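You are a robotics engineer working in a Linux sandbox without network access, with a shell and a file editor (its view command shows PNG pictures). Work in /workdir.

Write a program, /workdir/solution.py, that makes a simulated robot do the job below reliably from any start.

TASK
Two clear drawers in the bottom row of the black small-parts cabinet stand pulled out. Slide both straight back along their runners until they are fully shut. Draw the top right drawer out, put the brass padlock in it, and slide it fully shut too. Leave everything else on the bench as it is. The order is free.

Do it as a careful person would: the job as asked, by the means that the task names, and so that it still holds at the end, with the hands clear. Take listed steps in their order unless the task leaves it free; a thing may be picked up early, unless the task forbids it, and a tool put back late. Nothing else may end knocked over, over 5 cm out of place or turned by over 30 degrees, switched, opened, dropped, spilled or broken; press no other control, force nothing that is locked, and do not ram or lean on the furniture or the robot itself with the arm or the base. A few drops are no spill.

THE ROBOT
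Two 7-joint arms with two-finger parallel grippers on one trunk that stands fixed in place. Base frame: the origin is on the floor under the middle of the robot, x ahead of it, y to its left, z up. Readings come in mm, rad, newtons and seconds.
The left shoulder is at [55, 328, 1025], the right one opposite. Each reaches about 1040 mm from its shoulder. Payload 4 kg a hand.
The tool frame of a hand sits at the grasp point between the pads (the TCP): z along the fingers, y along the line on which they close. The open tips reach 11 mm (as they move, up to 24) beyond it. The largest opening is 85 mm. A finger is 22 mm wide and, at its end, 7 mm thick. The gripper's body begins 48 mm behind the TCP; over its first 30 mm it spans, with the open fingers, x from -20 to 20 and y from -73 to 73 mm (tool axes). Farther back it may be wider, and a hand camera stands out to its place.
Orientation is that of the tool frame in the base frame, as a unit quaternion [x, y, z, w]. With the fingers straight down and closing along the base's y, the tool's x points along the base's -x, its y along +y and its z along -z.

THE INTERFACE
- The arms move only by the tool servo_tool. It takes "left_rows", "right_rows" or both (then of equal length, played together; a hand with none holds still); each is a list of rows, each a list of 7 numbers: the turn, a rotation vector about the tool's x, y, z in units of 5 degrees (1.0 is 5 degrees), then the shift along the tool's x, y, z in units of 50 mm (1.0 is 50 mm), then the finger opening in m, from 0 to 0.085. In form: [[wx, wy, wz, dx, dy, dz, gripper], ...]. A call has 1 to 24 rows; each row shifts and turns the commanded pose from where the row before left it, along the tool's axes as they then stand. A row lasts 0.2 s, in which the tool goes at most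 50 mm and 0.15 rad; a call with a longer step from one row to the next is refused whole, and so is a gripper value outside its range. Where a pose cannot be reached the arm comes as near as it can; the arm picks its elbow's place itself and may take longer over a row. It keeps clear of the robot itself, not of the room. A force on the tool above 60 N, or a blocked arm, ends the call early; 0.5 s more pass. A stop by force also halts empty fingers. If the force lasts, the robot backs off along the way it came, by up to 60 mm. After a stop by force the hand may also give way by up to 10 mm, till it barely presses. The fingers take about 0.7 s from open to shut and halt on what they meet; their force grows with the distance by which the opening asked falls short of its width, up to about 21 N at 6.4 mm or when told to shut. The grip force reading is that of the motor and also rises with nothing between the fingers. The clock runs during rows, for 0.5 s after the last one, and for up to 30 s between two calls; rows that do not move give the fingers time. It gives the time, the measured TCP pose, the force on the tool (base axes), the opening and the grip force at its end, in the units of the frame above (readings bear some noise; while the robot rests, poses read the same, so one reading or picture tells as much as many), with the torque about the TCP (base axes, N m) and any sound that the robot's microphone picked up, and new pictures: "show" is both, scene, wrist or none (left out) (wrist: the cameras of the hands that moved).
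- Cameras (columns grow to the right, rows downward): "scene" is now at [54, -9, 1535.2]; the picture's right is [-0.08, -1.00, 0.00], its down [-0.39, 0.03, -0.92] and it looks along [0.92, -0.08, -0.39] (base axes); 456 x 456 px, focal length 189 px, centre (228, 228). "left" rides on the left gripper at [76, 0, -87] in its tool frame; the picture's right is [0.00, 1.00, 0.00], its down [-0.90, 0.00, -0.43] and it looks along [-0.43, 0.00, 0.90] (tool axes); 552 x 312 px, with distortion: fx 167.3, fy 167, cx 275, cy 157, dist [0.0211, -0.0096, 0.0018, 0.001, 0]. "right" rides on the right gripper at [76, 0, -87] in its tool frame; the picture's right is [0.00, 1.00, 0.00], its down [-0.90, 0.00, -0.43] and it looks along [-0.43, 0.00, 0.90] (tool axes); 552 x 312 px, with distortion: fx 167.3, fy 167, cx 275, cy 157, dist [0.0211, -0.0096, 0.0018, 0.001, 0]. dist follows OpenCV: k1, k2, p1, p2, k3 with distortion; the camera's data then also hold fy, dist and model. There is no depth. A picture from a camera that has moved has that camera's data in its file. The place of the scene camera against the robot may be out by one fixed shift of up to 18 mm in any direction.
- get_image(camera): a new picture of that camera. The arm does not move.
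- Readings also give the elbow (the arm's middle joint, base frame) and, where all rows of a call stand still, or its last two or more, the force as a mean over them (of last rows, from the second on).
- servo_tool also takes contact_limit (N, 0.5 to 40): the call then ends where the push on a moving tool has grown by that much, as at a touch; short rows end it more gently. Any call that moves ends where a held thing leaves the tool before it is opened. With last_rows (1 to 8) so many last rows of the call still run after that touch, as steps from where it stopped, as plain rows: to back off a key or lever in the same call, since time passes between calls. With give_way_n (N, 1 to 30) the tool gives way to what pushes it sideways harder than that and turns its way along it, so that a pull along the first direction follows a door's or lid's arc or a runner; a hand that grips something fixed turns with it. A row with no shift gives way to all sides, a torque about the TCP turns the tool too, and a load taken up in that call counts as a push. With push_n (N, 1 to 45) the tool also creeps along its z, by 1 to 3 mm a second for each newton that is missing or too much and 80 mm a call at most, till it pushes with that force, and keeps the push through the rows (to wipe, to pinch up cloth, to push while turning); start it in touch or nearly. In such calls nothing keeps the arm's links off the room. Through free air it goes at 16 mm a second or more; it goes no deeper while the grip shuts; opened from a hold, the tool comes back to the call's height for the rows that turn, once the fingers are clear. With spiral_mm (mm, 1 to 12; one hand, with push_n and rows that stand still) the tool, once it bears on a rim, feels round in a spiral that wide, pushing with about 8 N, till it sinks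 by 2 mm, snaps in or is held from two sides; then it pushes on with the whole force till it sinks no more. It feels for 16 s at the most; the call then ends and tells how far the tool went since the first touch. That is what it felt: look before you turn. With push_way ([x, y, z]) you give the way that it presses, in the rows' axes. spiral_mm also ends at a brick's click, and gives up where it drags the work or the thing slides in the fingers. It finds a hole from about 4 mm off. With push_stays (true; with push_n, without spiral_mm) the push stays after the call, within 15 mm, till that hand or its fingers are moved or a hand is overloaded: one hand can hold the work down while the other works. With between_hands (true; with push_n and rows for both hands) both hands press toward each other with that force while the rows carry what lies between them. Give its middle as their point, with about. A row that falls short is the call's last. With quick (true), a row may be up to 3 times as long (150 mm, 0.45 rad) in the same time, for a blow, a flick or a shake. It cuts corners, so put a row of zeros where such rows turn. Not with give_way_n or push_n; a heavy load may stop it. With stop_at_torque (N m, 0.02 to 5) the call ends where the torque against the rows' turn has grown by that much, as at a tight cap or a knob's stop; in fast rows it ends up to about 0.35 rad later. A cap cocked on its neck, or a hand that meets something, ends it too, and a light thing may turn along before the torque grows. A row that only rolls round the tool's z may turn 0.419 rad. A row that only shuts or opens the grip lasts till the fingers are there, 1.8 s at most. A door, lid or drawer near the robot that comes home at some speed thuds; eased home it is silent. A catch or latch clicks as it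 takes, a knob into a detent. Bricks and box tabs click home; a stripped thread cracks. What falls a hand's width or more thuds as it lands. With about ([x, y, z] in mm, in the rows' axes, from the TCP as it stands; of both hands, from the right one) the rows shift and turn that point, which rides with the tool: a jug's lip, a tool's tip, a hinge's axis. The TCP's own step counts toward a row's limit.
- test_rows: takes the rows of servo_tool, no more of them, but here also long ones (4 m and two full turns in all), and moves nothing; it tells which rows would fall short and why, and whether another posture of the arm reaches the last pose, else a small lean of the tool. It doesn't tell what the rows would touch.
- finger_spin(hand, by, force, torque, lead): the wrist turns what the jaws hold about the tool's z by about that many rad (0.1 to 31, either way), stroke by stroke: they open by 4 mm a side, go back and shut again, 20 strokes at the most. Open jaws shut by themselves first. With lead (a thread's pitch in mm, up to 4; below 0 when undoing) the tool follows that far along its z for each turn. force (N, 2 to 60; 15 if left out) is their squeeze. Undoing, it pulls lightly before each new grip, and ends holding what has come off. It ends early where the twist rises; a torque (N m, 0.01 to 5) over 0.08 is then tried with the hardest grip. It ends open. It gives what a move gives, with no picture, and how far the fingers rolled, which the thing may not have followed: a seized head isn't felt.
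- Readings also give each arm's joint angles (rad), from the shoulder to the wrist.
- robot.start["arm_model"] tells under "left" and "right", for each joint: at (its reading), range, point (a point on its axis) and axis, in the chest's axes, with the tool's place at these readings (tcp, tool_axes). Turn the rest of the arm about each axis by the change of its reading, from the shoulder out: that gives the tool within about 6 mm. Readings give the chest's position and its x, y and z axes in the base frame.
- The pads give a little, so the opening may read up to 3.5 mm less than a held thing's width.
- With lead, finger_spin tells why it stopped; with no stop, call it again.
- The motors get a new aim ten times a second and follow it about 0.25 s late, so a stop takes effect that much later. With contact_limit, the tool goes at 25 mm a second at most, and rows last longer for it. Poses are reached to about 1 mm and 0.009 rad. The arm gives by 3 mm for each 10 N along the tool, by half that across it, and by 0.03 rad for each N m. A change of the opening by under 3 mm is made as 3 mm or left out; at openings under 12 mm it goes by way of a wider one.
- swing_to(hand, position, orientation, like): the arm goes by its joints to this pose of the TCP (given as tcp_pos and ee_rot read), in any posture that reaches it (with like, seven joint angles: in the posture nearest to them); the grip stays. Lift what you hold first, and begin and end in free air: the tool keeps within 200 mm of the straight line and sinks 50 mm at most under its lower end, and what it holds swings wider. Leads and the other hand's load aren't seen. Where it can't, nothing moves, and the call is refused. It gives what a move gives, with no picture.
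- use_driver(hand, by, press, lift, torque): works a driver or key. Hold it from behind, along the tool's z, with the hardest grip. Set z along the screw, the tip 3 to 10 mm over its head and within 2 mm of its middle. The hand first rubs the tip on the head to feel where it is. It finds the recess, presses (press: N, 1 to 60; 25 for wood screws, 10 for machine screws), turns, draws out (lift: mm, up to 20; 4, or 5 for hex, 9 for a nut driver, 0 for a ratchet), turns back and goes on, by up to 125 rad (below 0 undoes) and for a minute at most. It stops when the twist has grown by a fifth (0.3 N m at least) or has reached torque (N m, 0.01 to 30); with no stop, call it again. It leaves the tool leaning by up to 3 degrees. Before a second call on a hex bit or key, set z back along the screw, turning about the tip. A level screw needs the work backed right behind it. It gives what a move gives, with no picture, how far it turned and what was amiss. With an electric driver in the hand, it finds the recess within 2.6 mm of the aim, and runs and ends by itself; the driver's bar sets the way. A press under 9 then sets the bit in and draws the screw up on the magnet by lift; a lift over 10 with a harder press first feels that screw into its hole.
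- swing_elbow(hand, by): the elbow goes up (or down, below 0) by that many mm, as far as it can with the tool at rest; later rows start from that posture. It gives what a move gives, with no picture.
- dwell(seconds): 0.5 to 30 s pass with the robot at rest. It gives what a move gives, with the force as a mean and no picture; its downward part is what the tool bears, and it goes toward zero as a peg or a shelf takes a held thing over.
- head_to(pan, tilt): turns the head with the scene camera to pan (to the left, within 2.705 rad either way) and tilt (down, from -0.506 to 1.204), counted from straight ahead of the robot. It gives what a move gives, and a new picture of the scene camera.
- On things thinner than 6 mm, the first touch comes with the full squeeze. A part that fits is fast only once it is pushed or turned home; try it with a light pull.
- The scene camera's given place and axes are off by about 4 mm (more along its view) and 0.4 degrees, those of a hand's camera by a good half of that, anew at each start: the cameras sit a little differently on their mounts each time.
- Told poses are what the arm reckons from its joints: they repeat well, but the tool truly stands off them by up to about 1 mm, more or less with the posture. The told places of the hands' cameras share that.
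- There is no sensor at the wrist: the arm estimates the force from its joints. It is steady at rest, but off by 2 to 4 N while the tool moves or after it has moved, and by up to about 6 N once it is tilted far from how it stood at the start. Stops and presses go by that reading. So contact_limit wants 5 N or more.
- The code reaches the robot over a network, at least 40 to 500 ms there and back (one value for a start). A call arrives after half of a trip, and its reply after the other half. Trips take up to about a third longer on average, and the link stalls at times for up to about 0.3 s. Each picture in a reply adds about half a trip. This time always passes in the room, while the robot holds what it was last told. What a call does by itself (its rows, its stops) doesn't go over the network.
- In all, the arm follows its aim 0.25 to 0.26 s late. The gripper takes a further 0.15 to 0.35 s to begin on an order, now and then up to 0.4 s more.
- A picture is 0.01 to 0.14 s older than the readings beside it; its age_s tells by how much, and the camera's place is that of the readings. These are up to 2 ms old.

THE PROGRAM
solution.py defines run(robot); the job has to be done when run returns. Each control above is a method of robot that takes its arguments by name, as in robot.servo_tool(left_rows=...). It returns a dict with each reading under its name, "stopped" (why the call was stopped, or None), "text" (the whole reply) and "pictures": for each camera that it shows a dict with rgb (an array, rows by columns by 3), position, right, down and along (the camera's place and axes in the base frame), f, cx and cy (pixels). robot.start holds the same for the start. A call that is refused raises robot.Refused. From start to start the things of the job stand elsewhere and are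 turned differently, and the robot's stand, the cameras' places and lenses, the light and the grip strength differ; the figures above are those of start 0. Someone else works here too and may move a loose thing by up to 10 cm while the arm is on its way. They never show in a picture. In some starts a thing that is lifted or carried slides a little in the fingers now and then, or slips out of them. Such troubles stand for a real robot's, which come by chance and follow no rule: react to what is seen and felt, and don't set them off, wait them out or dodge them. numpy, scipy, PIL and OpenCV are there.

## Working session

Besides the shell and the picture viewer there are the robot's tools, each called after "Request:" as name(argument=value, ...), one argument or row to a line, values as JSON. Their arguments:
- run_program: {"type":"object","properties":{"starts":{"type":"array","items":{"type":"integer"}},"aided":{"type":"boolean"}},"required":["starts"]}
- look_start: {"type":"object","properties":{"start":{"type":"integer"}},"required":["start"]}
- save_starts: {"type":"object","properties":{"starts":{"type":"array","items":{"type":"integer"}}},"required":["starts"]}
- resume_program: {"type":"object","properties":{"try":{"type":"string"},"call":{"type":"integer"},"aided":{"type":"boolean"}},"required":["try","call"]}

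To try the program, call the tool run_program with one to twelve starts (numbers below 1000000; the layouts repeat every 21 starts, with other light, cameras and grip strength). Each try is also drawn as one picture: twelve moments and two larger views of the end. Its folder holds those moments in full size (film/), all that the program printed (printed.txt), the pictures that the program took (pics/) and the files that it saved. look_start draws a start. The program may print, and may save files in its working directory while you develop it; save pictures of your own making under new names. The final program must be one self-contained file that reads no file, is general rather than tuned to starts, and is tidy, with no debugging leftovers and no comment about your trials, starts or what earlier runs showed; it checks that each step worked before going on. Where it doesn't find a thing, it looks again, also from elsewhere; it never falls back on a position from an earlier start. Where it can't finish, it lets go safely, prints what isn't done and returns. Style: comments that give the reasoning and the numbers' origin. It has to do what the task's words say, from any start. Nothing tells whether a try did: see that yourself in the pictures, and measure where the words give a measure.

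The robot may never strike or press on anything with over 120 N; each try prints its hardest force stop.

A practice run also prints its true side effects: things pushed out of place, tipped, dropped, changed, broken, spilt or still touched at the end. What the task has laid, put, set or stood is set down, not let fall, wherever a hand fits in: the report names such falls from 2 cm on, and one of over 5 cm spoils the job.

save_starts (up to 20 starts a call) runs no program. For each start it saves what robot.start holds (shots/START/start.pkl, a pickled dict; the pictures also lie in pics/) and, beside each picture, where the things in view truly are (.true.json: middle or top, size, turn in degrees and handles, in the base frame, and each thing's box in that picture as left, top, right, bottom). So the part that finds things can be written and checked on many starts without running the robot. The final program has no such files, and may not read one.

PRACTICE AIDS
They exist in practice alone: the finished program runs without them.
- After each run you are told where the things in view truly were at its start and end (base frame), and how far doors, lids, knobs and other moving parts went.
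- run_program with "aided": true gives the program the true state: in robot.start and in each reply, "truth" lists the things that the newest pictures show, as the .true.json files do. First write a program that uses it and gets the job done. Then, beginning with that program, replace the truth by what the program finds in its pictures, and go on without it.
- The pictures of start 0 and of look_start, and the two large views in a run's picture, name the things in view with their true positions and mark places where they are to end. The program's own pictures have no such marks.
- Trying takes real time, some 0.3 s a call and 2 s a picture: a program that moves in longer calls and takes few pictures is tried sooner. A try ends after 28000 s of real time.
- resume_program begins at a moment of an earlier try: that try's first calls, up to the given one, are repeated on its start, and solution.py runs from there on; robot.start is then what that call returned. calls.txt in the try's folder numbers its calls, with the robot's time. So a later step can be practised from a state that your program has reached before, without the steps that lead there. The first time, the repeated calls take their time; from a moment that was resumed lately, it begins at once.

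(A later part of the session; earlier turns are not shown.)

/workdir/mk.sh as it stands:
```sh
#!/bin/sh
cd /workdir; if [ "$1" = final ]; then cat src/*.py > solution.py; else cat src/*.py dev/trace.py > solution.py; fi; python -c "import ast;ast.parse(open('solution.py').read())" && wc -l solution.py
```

```bash
cd /workdir && cat src/g_room.py src/h_plans.py
```

```text
# --------------------------------------------------------- room for the arms

FREE = 35.0      # room that a swing by the joints wants, as its path is only known roughly
AMPLE = 20.0     # more room than this makes a straight move no safer

# Both are above all that a workbench carries. From its lookout a hand sees what lies
# ahead; parked beside its shoulder, it lets the other arm reach across.
LEFTWARD = dict(zip(SIDES, (1, -1)))
LOOKOUT = {side: (np.array([430.0, 300.0 * sign, 1370.0]), attitude(0, 30)) for side, sign in LEFTWARD.items()}
PARKED = {side: (np.array([380.0, 520.0 * sign, 1400.0]), attitude(25 * sign, 30)) for side, sign in LEFTWARD.items()}


def tightness(room):
    """What it costs to have so little room, in the units of all costs below.

    The map makes things some 15 mm bigger than they are, so slightly less than no
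    room is still a last resort.
    """
    return np.where(room > -12, np.maximum(AMPLE - room, 0) ** 2 / 15, np.inf)


def cheapest(plans):
    """The feasible ones of plans that begin with their cost, the cheapest first."""
    return sorted((plan for plan in plans if np.isfinite(plan[0])), key=lambda plan: plan[0])


class Room:
    """How much room an arm has from the cabinet, the bench, its clutter and the other arm."""

    def __init__(self, body, bench, drawers, locks):
        self.body, self.bench, self.cabinet = body, bench, bench.cabinet
        self.drawers = drawers            # (column, row): how far it stands out
        # The padlock is no obstacle. Where it first lay, it hid 12 mm more in slanted views.
        self.things = bench.things(np.any([lock.covers(bench.ground, 0 if later else 12)
                                           for later, lock in enumerate(locks)], 0))
        self.distance = ndimage.distance_transform_edt(~self.things).astype(np.float32) * bench.CELL
        self.open_ground = ndimage.distance_transform_edt(bench.outline() & ~self.things.any(2)) * bench.CELL
        self.parked = {}                  # a few big spheres round each parked arm
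        for side, arm in body.arms.items():
            centres, radii = arm.spheres(arm.posture(PARKED[side])[None], OPEN)
            self.parked[side] = [*zip(centres[0, -20::2], radii[-20::2] + 20), (PARKED[side][0], 130.0)]

    def boxes(self, but_for):
        """Opposite corners, in the cabinet's frame, of everything firm."""
        half, depth, height = CABINET * (0.5, 1, 1)
        boxes = [((-half, -depth, 0), (half, 0, height)),
                 ((-half, -depth, 0), (half, -50, height + 45)),          # what may lie on top
                 ((-5e3, -5e3, -5e3), (5e3, -depth, 5e3))]                # the wall
        boxes += [((COLUMNS[0] - TAB[0] / 2, 0, row + TAB[2] - 2), (COLUMNS[3] + TAB[0] / 2, TAB[1], row + TAB[2] + 2))
                  for row in ROWS]
        boxes += [((COLUMNS[column] - FRONT[0] / 2, 0, ROWS[row] - RIM),
                   (COLUMNS[column] + FRONT[0] / 2, out + TAB[1], ROWS[row] + RIM))
                  for (column, row), out in self.drawers.items() if (column, row) != but_for]
        return np.array(boxes, float)

    def cells(self, local):
        """The map's nearest cells to points in the cabinet's frame, and how far off they are."""
        cells = (local - self.bench.LOW) / self.bench.CELL
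        inside = np.clip(np.round(cells), 0, np.array(self.bench.SHAPE) - 1).astype(int)
        return tuple(np.moveaxis(inside, -1, 0)), np.linalg.norm(cells - inside, axis=-1) * self.bench.CELL

    def ground_at(self, places):
        """How far places on the bench are from its edge and from all that stands on it."""
        return self.open_ground[self.cells(self.cabinet.local(places))[0][:2]]

    def of_postures(self, side, postures, opening, pose=None, touching=False, but_for=None, load=None):
        """The room in each posture; far below zero where something firm is in the way.

        With `touching` the pads may meet firm things; else the hand also keeps above
        the padlock, wherever that is. `load` holds points in the tool frame.
        """
        centres, radii = self.body.arms[side].spheres(postures, opening, pose)
        if load is not None:
            centres = np.concatenate([centres, pose[0][:, None] + load @ pose[1].transpose(0, 2, 1)], 1)
            radii = np.r_[radii, np.full(len(load), 3.0)]
        local = self.cabinet.local(centres)
        firm = local[..., 2] - (0 if touching else 2 * LOCK[2])            # the bench top
        for low, high in self.boxes(but_for):
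            firm = np.minimum(firm, np.linalg.norm(local - np.clip(local, low, high), axis=2))
        for centre, radius in self.parked[other(side)]:
            firm = np.minimum(firm, np.linalg.norm(centres - centre, axis=2) - radius)
        firm = np.minimum(firm, np.hypot(centres[..., 0], centres[..., 1]) - 150)      # the trunk
        firm = (firm - radii)[:, PADS * touching:].min(1)
        cells, beyond = self.cells(local)
        loose = (np.hypot(self.distance[cells], beyond) - radii).min(1)
        # Firm things are known to 3 mm and the clutter only roughly, hence the 10 mm in their favour.
        return np.where(firm < 3, firm - 100, np.minimum(loose, firm + 10))

    def of_ways(self, side, ways, opening, **options):
        """The least room along each way (poses joined by straight moves); minus infinity if out of reach."""
        arm = self.body.arms[side]
        rooms = np.full(len(ways), -np.inf)
        hopeful = [i for i, way in enumerate(ways) if arm.within_reach(*stacked(way)).all()]
        for batch in (hopeful[first:first + 500] for first in range(0, len(hopeful), 500)):      # spares memory
            fine = [fine_steps(ways[i], 25.0, 10.0) for i in batch]
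            pose = stacked([step for way in fine for step in way])
            postures, sound = arm.inverse(*pose)
            room = np.where(sound & arm.within_reach(*pose),
                            self.of_postures(side, postures, opening, pose, **options), -np.inf)
            rooms[batch] = np.minimum.reduceat(room, np.cumsum([0] + [len(way) for way in fine[:-1]]))
        return rooms

    def stand_off(self, side, pose, opening, free=FREE + 5, **options):
        """The nearest pose with so much free air, or else the most, and a straight way to this one; or None."""
        place, tool = pose
        back = level(heading_of(tool[:, 1]) - 90)
        right, out, _ = self.cabinet.axes
        # A flatter hand reaches higher, so some of the poses also raise the fingers.
        flatter = tool @ Rotation.from_rotvec([0, 25, 0], degrees=True).as_matrix()
        ends = [(place + distance * way / np.linalg.norm(way), end_tool)
                for end_tool in (tool, flatter) for distance in (1, 50, 100, 150, 210)
                for way in (UP, UP + 0.5 * back, UP + 0.5 * out, -tool[:, 2], out, UP + out - right, UP + out + right)]
        ways = [[fine_steps([pose, end], 15.0, 5.0)[1], end] for end in ends]      # the pose itself is given
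        costs = tightness(self.of_ways(side, ways, opening, touching=True, **options)) + 0.035 * np.arange(len(ends))
        rooms = self.of_ways(side, [[end] for end in ends], opening)
        costs += np.where(rooms > AMPLE, 30 * np.maximum(free - rooms, 0), np.inf)
        return ends[np.argmin(costs)] if np.isfinite(costs.min()) else None

    def route(self, side, pose, direct):
        """The poses by which to swing to this one, and the room on that route.

        Where the plain swing is tight or not wanted, the route is the cheapest one
        through free poses near its two ends and high over the bench.
        """
        body, arm = self.body, self.body.arms[side]
        for roundabout in (False, True)[not direct:]:
            stops = [*(self.vias(side, body.pose(side), pose) if roundabout else ()), pose]
            postures = np.vstack([body.joints(side), arm.inverse(*stacked(stops))[0]])
            paths = np.linspace(postures[:, None], postures[None], 20, axis=2)      # from each to each
            rooms = np.array([self.of_postures(side, np.vstack(row), body.opening(side)) for row in paths])
            rooms = rooms.reshape(paths.shape[:3])
            # A tight start is not held against a swing that only gains room from there.
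            losing = rooms < np.maximum.accumulate(rooms, 2) - 2
            rooms = np.minimum(np.where(losing, rooms, np.inf).min(2), rooms[..., -1])
            # A swing costs by its largest turn of a joint, and far more by any lack of room.
            costs = 1 + np.abs(postures[:, None] - postures).max(2) + np.maximum(FREE + 2 - rooms, 0) ** 2 / 4
            costs[0, -1] += 0 if direct else 1e3
            before = csgraph.dijkstra(costs, indices=0, return_predecessors=True)[1]
            route = [len(stops)]
            while route[0]:
                route.insert(0, before[route[0]])
            room = rooms[route[:-1], route[1:]].min()
            if room > FREE:
                break
        return [stops[i - 1] for i in route[1:]], room

    def vias(self, side, *ends):
        """Poses in free air by which a swing between these ends may go."""
        vias = [LOOKOUT[side], PARKED[side]]
        for place, tool in ends:
            heading = heading_of(tool[:, 1]) + 90
            ways = (self.cabinet.axes[1], -level(heading))
            near = [(place + up * UP + aside * way, end_tool) for end_tool in (tool, attitude(heading, 35))
                    for up, aside in ((0, 120), (100, 100), (200, 100)) for way in ways]
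            near += [(place + up * UP, attitude(heading, 35)) for up in (60, 120, 240)]
            vias += itertools.compress(near, self.of_ways(side, [[via] for via in near], OPEN) > FREE)
        return vias

    def hazard(self, way):
        """What it costs that a slip on this way would come from high up, over things or near the edge."""
        places = stacked(way)[0]
        places = np.vstack([np.linspace(a, b, 1 + int(np.linalg.norm(b - a) / 15), endpoint=False)
                            for a, b in zip(places, places[1:])])
        heights = places[:, 2] - self.cabinet.origin[2]
        scatter = 30 + 0.55 * heights      # the padlock's half length, and how far it may bounce
        near = np.clip(1 - self.ground_at(places) / scatter, 0, 1)
        return np.sum(2 * near ** 2 + heights / 2000)


# ---------------------------------------------------------------------- plans

# Each planner lists many ways to do a step, drops those that are out of reach or too
# tight, and ranks the rest by cost. The small weights in the costs are preferences only:
# they favour a square, short move, and a few mm of room outweigh them.

TOP_RIGHT = (3, 3)      # drawers go by (column, row), from the bottom left


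def plan_pushes(room, drawer):
    """Plans (cost, side, start, end, away) to push a drawer home by its tab with shut fingertips.

    A steep hand clears the clutter in front; a flat or slanted one reaches farther.
    Past 45 degrees the camera would come to the face before the fingers. The push
    starts 25 mm short of the tab, as pictures tell a drawer's place only roughly.
    """
    cabinet, (column, row) = room.cabinet, drawer
    ways, costs = [], []
    for slant, last, aside in itertools.product(range(-45, 46, 15), (15, 25, 35, 42), (-14, 0, 14)):
        for first in {last, 42}:
            ways.append([tip_pose(cabinet.world(COLUMNS[column] + aside, TAB[1] + out, ROWS[row] + TAB[2] + up),
                                  attitude(cabinet.heading + slant, pitch), 0)
                         for out, up, pitch in ((room.drawers[drawer] + 25, 1, first), (0, 1, last), (40, 8, last))])
            costs.append(0.15 * abs(slant) + 0.1 * abs(aside) + 0.1 * (first - last) + 0.05 * abs(last - 25))
    deeper = [[*way[:2], (way[1][0] - cabinet.axes[1] * 4, way[1][1]), way[2]] for way in ways]
    return cheapest((cost, side, *way) for side in SIDES for way, cost in zip(
        ways, costs + tightness(room.of_ways(side, deeper, 0, touching=True, but_for=drawer))))


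def plan_pulls(room, drawer):
    """Plans (cost, side, before, at the tab, drawn out) to draw a drawer out by its tab's two ends."""
    cabinet, (column, row) = room.cabinet, drawer
    now = room.drawers.get(drawer, 0.0)
    ways = []
    for pitch in (10, 20, 0, 30):
        # A pitched pad leads with its upper corner: that goes near the tab's height, 5 mm from the face.
        lean = np.sin(np.radians(pitch))
        ways.append([tip_pose(cabinet.world(COLUMNS[column], 5 + PAD * lean + out, ROWS[row] + TAB[2] - 8 * lean),
                              attitude(cabinet.heading, pitch), TAB[0])
                     for out in (now + 45, now, TRAVEL + 10, TRAVEL + 50)])
    return cheapest((cost, side, *way[:3]) for side in SIDES for way, cost in zip(
        ways, np.arange(len(ways)) + tightness(room.of_ways(side, ways, OPEN, touching=True, but_for=drawer))))


# Where two pads find opposite holds on a flat padlock: the hand's heading from the
# shackle's, the width, the middle between the holds, and a cost for being less sure.
HOLDS = [(0, 40, (0, 0), 0), (180, 40, (0, 0), 0),                           # the body's sides
         (90, 62, (13, 0), 3), (-90, 62, (13, 0), 3),                        # its base and the shackle
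         (42, 54, (0, 0), 6), (-42, 54, (0, 0), 6),                          # two corners
         (67, 65, (12.5, 7), 8), (-113, 65, (12.5, 7), 8),                   # a corner and the shackle
         (-67, 65, (12.5, -7), 8), (113, 65, (12.5, -7), 8)]
PLAY = (22, 11)                                      # between open fingers and a padlock known to 2 mm
HOVERS = (90, 50)                                    # heights of a last look; the low one fits under the drawer
PICK_PITCHES = (30, 37, 45, 55, 65, 75, 85, 95)      # flatter, the wrist would graze the bench


class Grasp:
    """A way to hold the padlock, wherever it lies.

    `ahead` moves the pads along the hand's heading. To clear a neighbour, the fingers may
    come with less `play`, or a little `askew`: the padlock then turns square as they close.
    """

    def __init__(self, hold, pitch, ahead=0.0, askew=0.0, play=PLAY[0], hover=HOVERS[0]):
        turn, self.width, self.middle, cost = hold
        self.turn, self.pitch, self.ahead, self.hover = turn + askew, pitch, ahead, hover
        self.opening = min(self.width + play + 0.5 * abs(askew), OPEN)      # askew, it is that much wider
        self.cost = cost + 0.4 * abs(askew) + 0.2 * (PLAY[0] - play) + 0.04 * (abs(pitch - 55) + HOVERS[0] - hover)
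        self.held = Grasp(hold, pitch, ahead) if askew else self
        lock = Padlock(np.zeros(3), 0.0)
        place, tool = self.held.pose(lock)
        self.load = (lock.corners() - place) @ tool      # the padlock's corners in the tool frame

    def pose(self, lock):
        """The pads' lowest corners end 2 mm over the bench. Slanted pads bear behind their tips."""
        heading, slant = lock.heading + self.turn, np.cos(np.radians(self.pitch))
        tip = lock.world((*self.middle, 2 + PAD * abs(slant))) + level(heading) * (self.ahead + 12 * slant)
        return tip_pose(tip, attitude(heading, self.pitch), self.width)

    def above(self, lock, height):
        """Up from the grasp and a little back, from where the hand's camera sees the padlock."""
        place, tool = self.pose(lock)
        return place + (UP - 0.35 * level(lock.heading + self.turn)) * height, tool

    def way(self, lock):
        return [self.above(lock, self.hover), self.pose(lock)]

    def doubt(self, lock):
        """What it costs that pads have failed at these spots: something that the map misses may lie there."""
        return 25 * sum(abs(wrapped(self.turn - grasp.turn, 180)) < 15 for grasp in lock.failed)

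    def hang(self, pitch):
        """How far the held padlock hangs below the fingertips when the hand has this pitch."""
        tool = attitude(0, pitch)
        fingers = tool[2, 2] * tip_reach(self.width) - PAD * abs(tool[2, 0])
        return fingers - (self.load @ tool[2]).min()


def finger_gap(pitch):
    """How far over a drawer's floor the fingertips stay when their links rest on its rims (by touch)."""
    return RIM - FLOOR - 45 * np.sin(np.radians(pitch))


def plan_releases(room, side):
    """For each pitch that this hand can have in the top right drawer: the poses over it and in it."""
    cabinet, (column, row) = room.cabinet, TOP_RIGHT
    releases = {}
    for pitch in (40, 45, 50, 55, 60, 65):
        # Halfway out, the padlock clears both the face and the drawer's front, however it is held.
        # Over the rim there is room for a padlock that has slid and hangs straight down.
        low = ROWS[row] + FLOOR + finger_gap(pitch) + PAD * np.cos(np.radians(pitch))
        ways = [[tip_pose(cabinet.world(COLUMNS[column], TRAVEL / 2, up), attitude(cabinet.heading, tilt), LOCK[1])
                 for up, tilt in ((ROWS[row] + RIM + 60, pitch - less), (low, pitch), (low - 8, pitch))]
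                for less in (0, 6, 12, 18)]
        sound = room.of_ways(side, ways, LOCK[1], touching=True, but_for=TOP_RIGHT) > 0
        if sound.any():
            releases[pitch] = ways[np.argmax(sound)]
    return releases


def stowing_grasps(room):
    """Grasps that fit the drawer: (cost, side, grasp, release), the cost being for the padlock's last drop.

    Only the hold across the body leaves the fingers room to open in there. They cannot
    reach the floor, so the hand changes its pitch on the way: one end of the padlock
    then hangs down and is set on the floor. The pads go toward the other end.
    """
    found = []
    for side in SIDES:
        releases = plan_releases(room, side)
        for hold, pitch in itertools.product(HOLDS[:2], PICK_PITCHES):
            options = []
            for release_pitch, release in releases.items():
                grasp = Grasp(hold, pitch, 6.0 * np.sign(pitch - release_pitch) + (3 if hold[0] == 0 else -3))
                drop = max(finger_gap(release_pitch) - grasp.hang(release_pitch), 0.0)
                # The cost climbs before a drop comes to 20 mm, which is no longer setting down.
                if abs(pitch - release_pitch) <= 50:      # steeper, the padlock might stay upright
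                    options.append((0.5 * drop + 2 * max(drop - 16, 0), side, grasp, release))
            found += cheapest(options)[:1]
    return found


def plan_carry(room, side, grasp, ways):
    """The cost of the best of these ways to carry the padlock, and that way."""
    best = (np.inf, None)
    ways = cheapest((room.hazard(way), way) for way in ways)
    while ways and ways[0][0] < best[0]:
        (hazards, batch), ways = zip(*ways[:20]), ways[20:]
        costs = np.array(hazards) + tightness(room.of_ways(side, batch, grasp.width, touching=True, load=grasp.load))
        best = min(best, (costs.min(), batch[np.argmin(costs)]), key=lambda pair: pair[0])
    return best


def detours(a, b):
    """Poses halfway from a to b: on the straight line, and to either side of it."""
    place, tool = between(a, b, 2)[0]
    return [(place + aside * level(heading_of(b[0] - a[0]) + 90), tool) for aside in (0, -70, 70, -140, 140)]


def off_the_face(cabinet, lock):
    """Where a padlock at the cabinet's foot is drawn to as it rises, so as not to catch under a tab."""
    short = TAB[1] + 14 - cabinet.local(lock.corners())[:, 1].min()
    return Padlock(lock.place + np.clip(short, 0, 30) * cabinet.axes[1], lock.heading)


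def ways_to_rest(cabinet, grasp, lock, rest):
    """Up, across the bench and down to just over another place on it."""
    ways, lock = [], off_the_face(cabinet, lock)
    for height in (30, 60, 100, 140, 200):
        start, end = grasp.above(lock, height), grasp.held.above(rest, height)
        ways += [[grasp.above(lock, 25), start, via, end, grasp.held.above(rest, 25)] for via in detours(start, end)]
    return ways


def ways_to_drawer(cabinet, grasp, lock, over):
    """Across the bench to a place beside or before the open drawer, up, and over it.

    Close to the face is farthest from the clutter, and a flat hand reaches there best.
    """
    ways, lock = [], off_the_face(cabinet, lock)
    for height, aside, tool in itertools.product((45, 90, 140, 200, 270), ((-125, 20), (-200, 30), (0, 150)),
                                                 (over[1], attitude(cabinet.heading, 30))):
        high = (over[0] + cabinet.axes[:2].T @ aside, tool)
        low = (high[0] - UP * (cabinet.local(high[0])[2] - height - 30), tool)
        lifted = [grasp.above(lock, 25), grasp.above(lock, min(height, 90))]
        if height > 90:      # a steep hand does not reach that high
            flatter = attitude(lock.heading + grasp.turn, min(grasp.pitch, 60))
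            lifted.append((lifted[1][0] + UP * (height - 90), flatter))
        ways += [[*lifted, via, low, high, over] for via in detours(lifted[-1], low)]
    return ways


def finish(begun, complete, most, least_more):
    """Complete begun plans, the cheapest first, till no other can win; each adds at least so much cost."""
    done = []
    for plan in cheapest(begun)[:most]:
        if done and done[0][0] < plan[0] + least_more:
            break
        done = cheapest([*done, complete(*plan)])
    return done


def plan_stowing(room, lock, grasps):
    """Plans (cost, side, grasp, way, release) that take the padlock from where it lies into the drawer."""
    def complete(cost, side, grasp, release):
        carrying, way = plan_carry(room, side, grasp, ways_to_drawer(room.cabinet, grasp, lock, release[0]))
        return cost + carrying, side, grasp, way, release

    begun = []
    for side in SIDES:
        own = [entry for entry in grasps if entry[1] == side]
        rooms = room.of_ways(side, [grasp.way(lock) for _, _, grasp, _ in own], LOCK[1] + PLAY[0], touching=True)
        begun += [(cost + tight + grasp.doubt(lock), side, grasp, release)
                  for (cost, _, grasp, release), tight in zip(own, tightness(rooms))]
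    return finish(begun, complete, 4, 8)


def plan_fetching(room, lock):
    """Plans (cost, side, grasp) that pick the padlock up in any way: the best for each hand and hold."""
    plans = []
    for side, hold in itertools.product(SIDES, HOLDS):
        options = []
        for askew, play in itertools.product((0, -10, 10), PLAY):
            grasps = [Grasp(hold, pitch, 0.0, askew, play, hover) for pitch in PICK_PITCHES[:-1] for hover in HOVERS]
            rooms = room.of_ways(side, [grasp.way(lock) for grasp in grasps], grasps[0].opening, touching=True)
            options += [(grasp.cost + tight + grasp.doubt(lock), side, grasp)
                        for grasp, tight in zip(grasps, tightness(rooms))]
        plans += cheapest(options)[:1]
    return cheapest(plans)


def plan_rests(room, grasps):
    """Ways (cost, padlock) in which it could lie on bare wood for a hand to stow it from there."""
    bench = room.bench
    bare = ndimage.distance_transform_edt(bench.bare() & ~room.things.any(2)) * bench.CELL
    inland = ndimage.distance_transform_edt(bench.outline()) * bench.CELL
    # Every 7th cell will do. The padlock reaches 45 mm from its body's middle; from the
    # edge it keeps a hand's width, and rather more.
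    cells = [tuple(7 * cell) for cell in np.argwhere(((bare > 45) & (inland > 80))[::7, ::7])]
    rests = [Padlock(bench.ground[cell], heading) for cell in cells for heading in range(0, 360, 20)]
    costs = np.full(len(rests), np.inf)
    for cost, side, grasp, _ in cheapest(grasps):
        # The padlock may settle a few mm off, so the hand needs reach and room to spare.
        hopeful = np.flatnonzero(costs > cost)
        if len(hopeful):
            highest = stacked([grasp.above(rests[i], 130) for i in hopeful])
            hopeful = hopeful[room.body.arms[side].within_reach(*highest)]
        rooms = room.of_ways(side, [[grasp.pose(rests[i])] for i in hopeful], grasp.opening, touching=True)
        costs[hopeful] = np.minimum(costs[hopeful], cost + tightness(np.where(rooms > 8, rooms - 3, -np.inf)))
    edges = np.repeat([0.08 * max(140 - inland[cell], 0) for cell in cells], 18)
    return cheapest(zip(costs, edges, rests))


def plan_moving(room, lock, grasps):
    """Plans (cost, side, grasp, way, rest) that lay the padlock where it can be stowed from."""
    def complete(_, cost, side, grasp, rest):
        carrying, way = plan_carry(room, side, grasp, ways_to_rest(room.cabinet, grasp, lock, rest))
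        stowing = plan_stowing(room, rest, grasps) if way else []
        return cost + carrying + (stowing[0][0] if stowing else np.inf), side, grasp, way, rest

    rests = plan_rests(room, grasps)
    begun = {}
    for fetching, side, grasp in plan_fetching(room, lock)[:6]:
        rooms = room.of_ways(side, [[grasp.held.pose(rest)] for _, _, rest in rests], grasp.opening, touching=True)
        for (taking, edge, rest), setting in zip(rests, tightness(rooms - 3)):
            cost = fetching + edge + setting + 0.02 * abs(wrapped(rest.heading - lock.heading))
            guess = cost + taking + 0.01 * np.linalg.norm(rest.place - lock.place)
            patch = (side, *np.round(rest.place[:2] / 80))       # neighbours would fare alike
            if guess < begun.get(patch, [np.inf])[0]:
                begun[patch] = (guess, cost, side, grasp, rest)
    return finish(begun.values(), complete, 10, 12)


def plan_tipping(room, lock):
    """Plans (cost, side, over, before, beyond) to push an upright padlock over with shut fingertips.

    They meet a broad face at two thirds of its height, so that it tips before it slides,
    and rather toward the side on which it has bare wood to fall on.
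    """
    ways, costs = [], []
    for sign, turn, pitch in itertools.product((1, -1), range(-90, 91, 30), PICK_PITCHES):
        tool = attitude(lock.heading + 90 * sign + turn, pitch)
        ways.append([tip_pose(lock.world((0, sign * across, up)), tool, 0)
                     for across, up in ((-40, 90), (-40, 26), (22, 26))])
        falls_on = room.ground_at(lock.world((0, sign * LOCK[1], 0)))
        costs.append(0.05 * abs(turn) - 0.1 * min(falls_on, 60))
    return cheapest((cost, side, *way) for side in SIDES for way, cost in zip(
        ways, costs + tightness(room.of_ways(side, ways, 0, touching=True))))
```

```bash
cd /workdir && cat src/i_job.py
```

```text
# -------------------------------------------------------------------- the job

# A likeness is 1 for a perfect match. A thing with the padlock's colour but not its outline
# matches on two sides at best, and has no shackle: that makes under 0.4. The padlock on its
# edge, seen aslant, may match a flat one on three sides: that makes under 0.6.
SURE, BEYOND_DOUBT = 0.45, 0.6
THREE_SIDES = ((0,), (30, 15), (-30, -15))      # headings of views from ahead and from either side


class Job:
    """What is known of the bench, and the steps of the job."""

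    def __init__(self, robot):
        self.body = Body(robot)
        self.drawers = {}        # (column, row): how far it stands out
        self.locks = []          # where the padlock has been seen, the latest last
        self.overview = []       # pictures of the bench from above
        self.bench = self.room = None
        self.parked = set()      # the hands that are out of the way

    # ---- moving an empty hand

    def swing(self, side, pose):
        """Go by the joints from free air to a pose in free air."""
        for attempt, wanted in enumerate((FREE - 5, FREE - 10, 10)):
            route, room = self.room.route(side, pose, direct=attempt != 1)
            if room > wanted and all(self.body.swing(side, via) for via in route):
                return True
            # A wrist that straight moves have wound up unwinds in a wide arc: gain room for it.
            higher = self.room.stand_off(side, self.body.pose(side), self.body.opening(side), FREE + 45 * (attempt + 1))
            if higher:
                self.body.glide(side, [higher])
        return False

    def park(self, side):
        if side not in self.parked and not self.swing(side, PARKED[side]):
            raise Stuck(f"the {side} arm finds no way back")
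        self.parked.add(side)

    def travel(self, side, pose):
        """Swing one hand out to work, once the other has made way."""
        self.park(other(side))
        self.parked.discard(side)
        return self.swing(side, pose)

    def approach(self, side, pose, opening, **options):
        """Swing to free air near a pose, then go straight in."""
        stand_off = self.room.stand_off(side, pose, opening, **options)
        self.body.grip(side, min(opening, self.body.asked[side]))      # narrow before the swing, widen after it
        if stand_off is None or not self.travel(side, stand_off):
            return False
        self.body.grip(side, opening)
        if self.body.glide(side, [pose]):
            return True
        self.body.glide(side, [stand_off])
        return False

    def withdraw(self, side, **options):
        """Go straight out into free air."""
        place, tool = self.body.pose(side)
        stand_off = self.room.stand_off(side, (place, tool), self.body.opening(side), **options)
        if stand_off:
            self.body.glide(side, [stand_off])
        else:       # the map shows no way, so feel one: backward and up
            self.body.play(side, [(place + 70 * UP - 70 * tool[:, 2], tool)], 10, contact_limit=TOUCH)

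    # ---- looking

    def remap(self, *pictures):
        for picture in pictures:
            self.bench.add(picture)
        self.room = Room(self.body, self.bench, self.drawers, self.locks)

    def look(self, target, views):
        """A picture of a target from the first view (distance, heading, dip) that a hand gets to.

        Headings count from the line between that hand's shoulder and the target. The
        picture comes in a list, which is empty if no view can be had.
        """
        for side in sorted(SIDES, key=lambda side: np.linalg.norm(target - self.body.arms[side].shoulder)):
            line = heading_of(target - self.body.arms[side].shoulder)
            poses = [view_pose(target, distance, line + heading, dip) for distance, heading, dip in views]
            for index in np.flatnonzero(self.room.of_ways(side, [[pose] for pose in poses], OPEN) > FREE)[:3]:
                if self.travel(side, poses[index]):
                    self.body.grip(side, OPEN)
                    picture = self.body.picture(side)
                    self.remap(picture)
                    return [picture]
        return []

    def look_down(self, target, distance, headings=(0,)):
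        """The steepest view that the arm allows: things hide least of the bench in it."""
        return self.look(target, [(distance + more, heading, dip) for more in (0, 60, 150) for heading in headings
                                  for dip in range(85, 44, -5)])

    def look_at_face(self):
        """A near view of the drawers, as square to them as the arm allows."""
        cabinet = self.bench.cabinet
        middle = cabinet.world(0, 0, 170)
        shoulder = min((arm.shoulder for arm in self.body.arms.values()), key=lambda at: np.linalg.norm(at - middle))
        square = wrapped(cabinet.heading - heading_of(middle - shoulder))
        return self.look(middle, [(distance, part * square, dip) for distance, dip in
                                  ((300, 25), (280, 35), (250, 35), (250, 45), (380, 35)) for part in (0.7, 0.5, 0.3)])

    def map_bench(self, cabinet, hand_pictures, scene):
        # The head's camera is told up to 18 mm off, so its picture is laid on the cabinet.
        fitted, likeness = fit_cabinet(cabinet, [scene])
        scene.place += cabinet.origin - fitted.origin
        self.bench = Bench(cabinet)
        self.remap(*hand_pictures, *([scene] if likeness > 0.3 else []))

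    def find_cabinet(self):
        """Spot the cabinet from the lookouts, turning to the sides if need be, and measure it from near."""
        body = self.body
        for side in SIDES:
            views = [(Picture(body.robot.start["pictures"][side], ((), ())), body.pose(side))]
            if not body.swing(side, LOOKOUT[side]):
                raise Stuck(f"the {side} arm cannot rise")
            body.camera_shift[side] = camera_shift([*views, (body.picture(side), body.pose(side))])
        for turn in (0, 45, -45):
            if turn:
                body.reply = body.robot.head_to(pan=np.radians(turn), tilt=0.5)
                self.parked.clear()
                for side in SIDES:
                    body.swing(side, (LOOKOUT[side][0], attitude(turn, 30)))
            *pictures, scene = (body.picture(camera) for camera in (*SIDES, "scene"))
            cabinet, likeness = fit_cabinet(spot_cabinet([*pictures, scene]), [*pictures, scene])
            if likeness > 0.3:           # far views blur the bars, so this is only a lead
                self.map_bench(cabinet, pictures, scene)
                near = self.look_at_face()
                cabinet, likeness = fit_cabinet(cabinet, near)
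                if likeness > 0.6:       # from near, only a real grid correlates so well
                    self.map_bench(cabinet, pictures + near, scene)
                    return
                for side in SIDES:
                    self.park(side)
        raise Stuck("the cabinet is not to be seen")

    def survey(self):
        """Map the bench from above, some 500 mm a picture, and see which drawers stand out."""
        cabinet = self.bench.cabinet
        for right in (-50, -300, -550):
            self.overview += self.look_down(cabinet.world(right, 220, 0), 400)
        for headings in THREE_SIDES[1:]:
            if len(self.bench.open_drawers()) != 2:
                self.look_down(cabinet.world(0, 100, 0), 300, headings)
        self.drawers.update(self.bench.open_drawers())

    def padlock_near(self, place):
        """Look at a place from near, from more sides if in doubt, and note the padlock if it is in view."""
        bench, pictures, found = self.bench, [], []
        for headings in THREE_SIDES:
            view = self.look_down(place, 280, headings)
            pictures += view
            found += find_padlocks(bench, view, bench.outline())
            if any(likeness > BEYOND_DOUBT for _, likeness in found):
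                break
        else:
            # A fall may have left it on its edge, on ground that was bare. That is judged only
            # where the views are steep, and no longer once three pushes have not laid it flat.
            if not all(isinstance(lock, Upright) for lock in self.locks[-3:]):
                where = (self.room.open_ground > 10) & (np.linalg.norm(bench.ground - place, axis=2) < 200)
                found += find_padlocks(bench, pictures, where, Upright)
        lock, likeness = max(found, key=lambda pair: pair[1], default=(None, 0.0))
        if likeness > SURE:
            self.locks.append(lock)
            self.remap()
        return likeness > SURE

    def padlock_in(self, pictures):
        """Follow up the best leads in far pictures with a near look."""
        found = find_padlocks(self.bench, pictures, self.bench.outline())
        return any(self.padlock_near(lock.place) for lock, likeness in found[:2] if likeness > 0.3)

    def search_bench(self):
        """Look all over the bench for the padlock, and then again from other sides."""
        for right, out, headings in [(right, 220, (0,)) for right in (-50, -300, -550)] + [
                (right, out, headings) for headings in THREE_SIDES[1:]
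                for right, out in ((-700, 60), (-400, 60), (-400, 300), (-50, 150), (200, 250))]:
            if self.padlock_in(self.look_down(self.bench.cabinet.world(right, out, 0), 380, headings)):
                return
        raise Stuck("the padlock is not to be seen")

    def padlock_in_drawer(self):
        """Whether a look into the open top right drawer shows brass on its floor.

        The plastic's sheen hides the shape, so the area decides. Even on its edge the
        padlock shows 540 sq mm; seen through the drawer, on the bench, it shows less.
        """
        column, row = TOP_RIGHT
        right, out = np.meshgrid(np.arange(-42, 43), np.arange(-15, TRAVEL))
        floor = self.bench.cabinet.world(COLUMNS[column] + right, out, ROWS[row] + FLOOR + LOCK[2])
        return any(picture.sample(picture.yellow, floor)[0].sum() > 480 for headings in THREE_SIDES
                   for picture in self.look_down(floor.mean((0, 1)), 250, headings))

    # ---- drawers

    def tip_out(self, side):
        return self.bench.cabinet.local(self.body.tip(side))[1]

    def shut(self, drawer):
        """Push a drawer in till it stops, and again more firmly to be sure that it is home."""
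        body, outward = self.body, self.bench.cabinet.axes[1]
        for attempt in range(3):
            for _, side, start, end, away in plan_pushes(self.room, drawer)[attempt:][:4]:
                if self.approach(side, start, 0, but_for=drawer):
                    break
            else:
                raise Stuck("no hand can get at it")
            # Aiming well past the face lets the stop, and not the picture, decide where home is.
            beyond = (end[0] - 18 * outward, end[1])
            body.play(side, [end, beyond], 10, contact_limit=TOUCH)
            met = body.feel(side, beyond, 3, 12)
            left_out = max(self.tip_out(side) - TAB[1], 0.0)
            self.drawers[drawer] = left_out
            body.glide(side, [(away[0] + left_out * outward, away[1])])
            self.withdraw(side, but_for=drawer)
            # The face is known to 3 mm, and the tab meets a slanted fingertip up to 4 mm off its middle.
            if met and left_out < 7:
                del self.drawers[drawer]
                return
        raise Stuck("it does not go home")

    def draw_out(self, drawer):
        """Hold the tab by its ends and pull till the drawer meets its stop."""
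        body, outward = self.body, self.bench.cabinet.axes[1]
        for attempt in range(3):
            for _, side, before, at_tab, drawn in plan_pulls(self.room, drawer)[attempt:]:
                if self.approach(side, before, OPEN, but_for=drawer):
                    break
            else:
                raise Stuck("no hand can get at the top right drawer")
            body.feel(side, at_tab, 10)
            body.grip(side, 0)
            held = self.holds(side, TAB[0])
            if held:
                start = self.tip_out(side) - self.drawers.get(drawer, 0.0)
                body.feel(side, drawn, 10)
                self.drawers[drawer] = min(self.tip_out(side) - start, TRAVEL)
                held = self.holds(side, TAB[0])
            body.grip(side, OPEN)
            body.shift(side, 40 * outward)
            self.withdraw(side, but_for=drawer)
            if held and self.drawers[drawer] > TRAVEL - 8:      # the arm gives by a few mm
                return
        raise Stuck("the top right drawer does not come out")

    # ---- the padlock

    def holds(self, side, width):
        # The pads give by up to 3.5 mm.
        return not self.body.has_lost_load() and abs(self.body.opening(side) + 1 - width) < 4.5

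    def pick(self, side, grasp):
        """Take the padlock from just above it. If that fails, the hand ends there again, open."""
        body, seen = self.body, self.locks[-1]
        # Someone may have moved it since it was seen, so look once more. Past the
        # fingers' play the plan no longer holds.
        picture = body.picture(side)
        compare_with_wood(picture, self.bench.cabinet)
        lock, likeness = fit_padlock(seen.place, [picture])
        if likeness < SURE or np.linalg.norm(lock.corners() - seen.corners(), axis=1).max() > 12:
            return False
        self.locks[-1] = lock
        place, tool = grasp.pose(lock)
        # The bench's height is known to 5 mm only, so the open fingers feel for it. They
        # then rise by as much as their tips come forward in closing, and 2 mm more.
        rise = 2 + (tip_reach(grasp.width) - tip_reach(grasp.opening)) * -tool[2, 2]
        body.glide(side, [grasp.above(lock, 30)], 15)
        body.play(side, [grasp.above(lock, 12), (place + 5 * UP, tool)], 4, contact_limit=TOUCH)
        met = body.feel(side, (place - (rise + 14) * UP, tool), 3)
        if met and body.pose(side)[0][2] + rise - place[2] < 7:      # any higher, a finger stands on something
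            body.shift(side, rise * UP)
            body.grip(side, 0)
            if self.holds(side, grasp.width):
                return True
        body.grip(side, grasp.opening)
        body.glide(side, [grasp.above(lock, 20), grasp.above(lock, grasp.hover)], 15)
        return False

    def is_loaded(self, side):
        """Whether the padlock is between the fingers, however it has slid there."""
        return not self.body.has_lost_load() and self.body.opening(side) > LOCK[2] - 5

    def carry(self, side, grasp, way):
        """Take the padlock along a way. If the arm cannot follow it, the padlock is put back."""
        body = self.body
        start = body.pose(side)
        if body.glide(side, way[:1], 10) and body.glide(side, way[1:], 20) and self.is_loaded(side):
            return True
        if self.is_loaded(side):
            steps = fine_steps(way, 20.0, 5.0)
            reached = np.argmin(np.linalg.norm(stacked(steps)[0] - body.pose(side)[0], axis=1))
            body.glide(side, steps[reached::-1], 20)
            self.set_down(side, grasp, start)
        return False

    def set_down(self, side, grasp, pose):
        """Lower the padlock from 25 mm over a pose till it touches, let go and rise."""
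        body, above = self.body, self.body.pose(side)
        body.play(side, [(pose[0] + 8 * UP, pose[1])], 4, contact_limit=TOUCH)
        if self.is_loaded(side):
            body.feel(side, (pose[0] - 18 * UP, pose[1]), 3)
        body.grip(side, grasp.opening)
        body.glide(side, [above], 10)

    def lay_aside(self, side, grasp, way, rest):
        """Lay the padlock where a better hold can be had."""
        carried = self.carry(side, grasp, way)
        if carried:
            self.set_down(side, grasp, grasp.held.pose(rest))
        return carried

    def lay_in_drawer(self, side, grasp, way, release):
        """Lower the padlock into the drawer till it or the hand touches, and let go."""
        body, (over, low, lower) = self.body, release
        carried = self.carry(side, grasp, way)
        if carried:
            body.play(side, [(low[0] + 25 * UP, low[1])], 10, contact_limit=TOUCH)
            if self.is_loaded(side):
                body.feel(side, (lower[0] - 8 * UP, lower[1]), 3)
            body.grip(side, LOCK[1] + 10)      # no wider: the fingers have 84 mm between the walls
            body.glide(side, [over], 10)
        return carried

    def plan_handling(self, goes):
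        """Plans (cost, side, grasp, way, goal, step) to go on with the padlock, the best first.

        Laying it aside first costs 10, and more with each go, so that this comes to an end.
        """
        room, lock = self.room, self.locks[-1]
        grasps, extra = stowing_grasps(room), 10 + 5 * goes
        stowing = [(*plan, self.lay_in_drawer) for plan in plan_stowing(room, lock, grasps)]
        sure = sum(plan[0] < extra + 10 for plan in stowing)      # no way by a rest can beat these
        yield from stowing[:sure]
        yield from cheapest(stowing[sure:] + [(cost + extra, *plan, self.lay_aside)
                                              for cost, *plan in plan_moving(room, lock, grasps)])

    def look_around(self, place):
        """Low views from both sides pare down what the map knows only from above."""
        for sign in (1, -1):
            self.look(place, [(distance, sign * heading, dip) for dip in (30, 38, 46, 55)
                              for heading in (50, 35, 20) for distance in (360, 450)])

    def handle(self, lock, goes):
        """Pick the padlock up by the best plan that a hand gets to, and lay it down; gives that hand."""
        fetches = plan_fetching(self.room, lock)
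        if not fetches or fetches[0][0] > 8:      # the best hold has under 10 mm of room
            self.look_around(lock.place)
        for _, side, grasp, way, goal, lay in self.plan_handling(goes):
            if self.approach(side, grasp.above(lock, grasp.hover), grasp.opening):
                if self.pick(side, grasp):
                    lay(side, grasp, way, goal)
                # This counts only if the padlock still lies there. A slip says nothing about the spot.
                if not self.body.has_lost_load():
                    lock.failed.append(grasp)
                return side
        raise Stuck("no hand can get at the padlock")

    def tip_over(self, lock):
        """Push an upright padlock over; gives the hand that did."""
        for _, side, over, before, beyond in plan_tipping(self.room, lock)[:6]:
            if self.approach(side, over, 0):
                if not self.body.feel(side, before, 10):
                    self.body.feel(side, beyond, 4)
                self.body.shift(side, 60 * UP)
                return side
        raise Stuck("no hand can get at the padlock")

    def stow(self):
        """Handle the padlock, and look where it is after each go, till it lies in the open drawer."""
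        cabinet = self.bench.cabinet
        for goes in range(12):
            lock = self.locks[-1]
            side = self.tip_over(lock) if isinstance(lock, Upright) else self.handle(lock, goes)
            right, out, up = cabinet.local(self.body.tip(side))
            self.withdraw(side)
            # Whether it was let go there or slipped, only a look tells that it is in.
            if up > ROWS[3] and abs(right - COLUMNS[3]) < 100 and self.padlock_in_drawer():
                return
            if not self.padlock_near(cabinet.world(right, out, 0)):
                self.search_bench()
            if np.linalg.norm(self.locks[-1].place - lock.place) < 6:      # as near as two looks agree
                self.locks[-1].failed = lock.failed
        raise Stuck("the padlock does not stay in the fingers")


def run(robot):
    """Do the job step by step. A step lets go of what it took hold of, also when it fails."""
    job = Job(robot)

    def attempt(what, *steps):
        try:
            for step in steps:
                step()
        except Stuck as trouble:
            print(f"Not done - {what}: {trouble}")
            return False
        return True

    if not attempt("the whole job", job.find_cabinet, job.survey):
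        return
    if len(job.drawers) < 2:
        print(f"Not done - shutting two bottom drawers: {len(job.drawers)} seen to stand out")
    # These come first: shut, they are out of the way, and a padlock that slips cannot land in them.
    for drawer in sorted(job.drawers, reverse=True):
        attempt(f"shutting drawer {drawer[0] + 1} of the bottom row", lambda: job.shut(drawer))
    attempt("putting the padlock in the top right drawer",
            lambda: job.padlock_in(job.overview) or job.search_bench(), lambda: job.draw_out(TOP_RIGHT), job.stow)
    if TOP_RIGHT in job.drawers:
        attempt("shutting the top right drawer", lambda: job.shut(TOP_RIGHT))
    for side in SIDES:
        attempt(f"clearing the {side} hand", lambda: job.park(side))
```

```bash
cd /workdir && ./mk.sh final && grep -nE "open\(|truth|pickle|import os|trace|DEBUG|print\(" solution.py; python -m pyflakes solution.py 2>&1 | head; md5sum solution.py; cp solution.py dev/final_candidate.py; ls runs | tail -3
```

```text
1566 solution.py
1550:            print(f"Not done - {what}: {trouble}")
1557:        print(f"Not done - shutting two bottom drawers: {len(job.drawers)} seen to stand out")
python3.13: No module named pyflakes
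eee34da5e8bf265482539077508906e3  solution.py
027_start154
027_start157
027_start159
```

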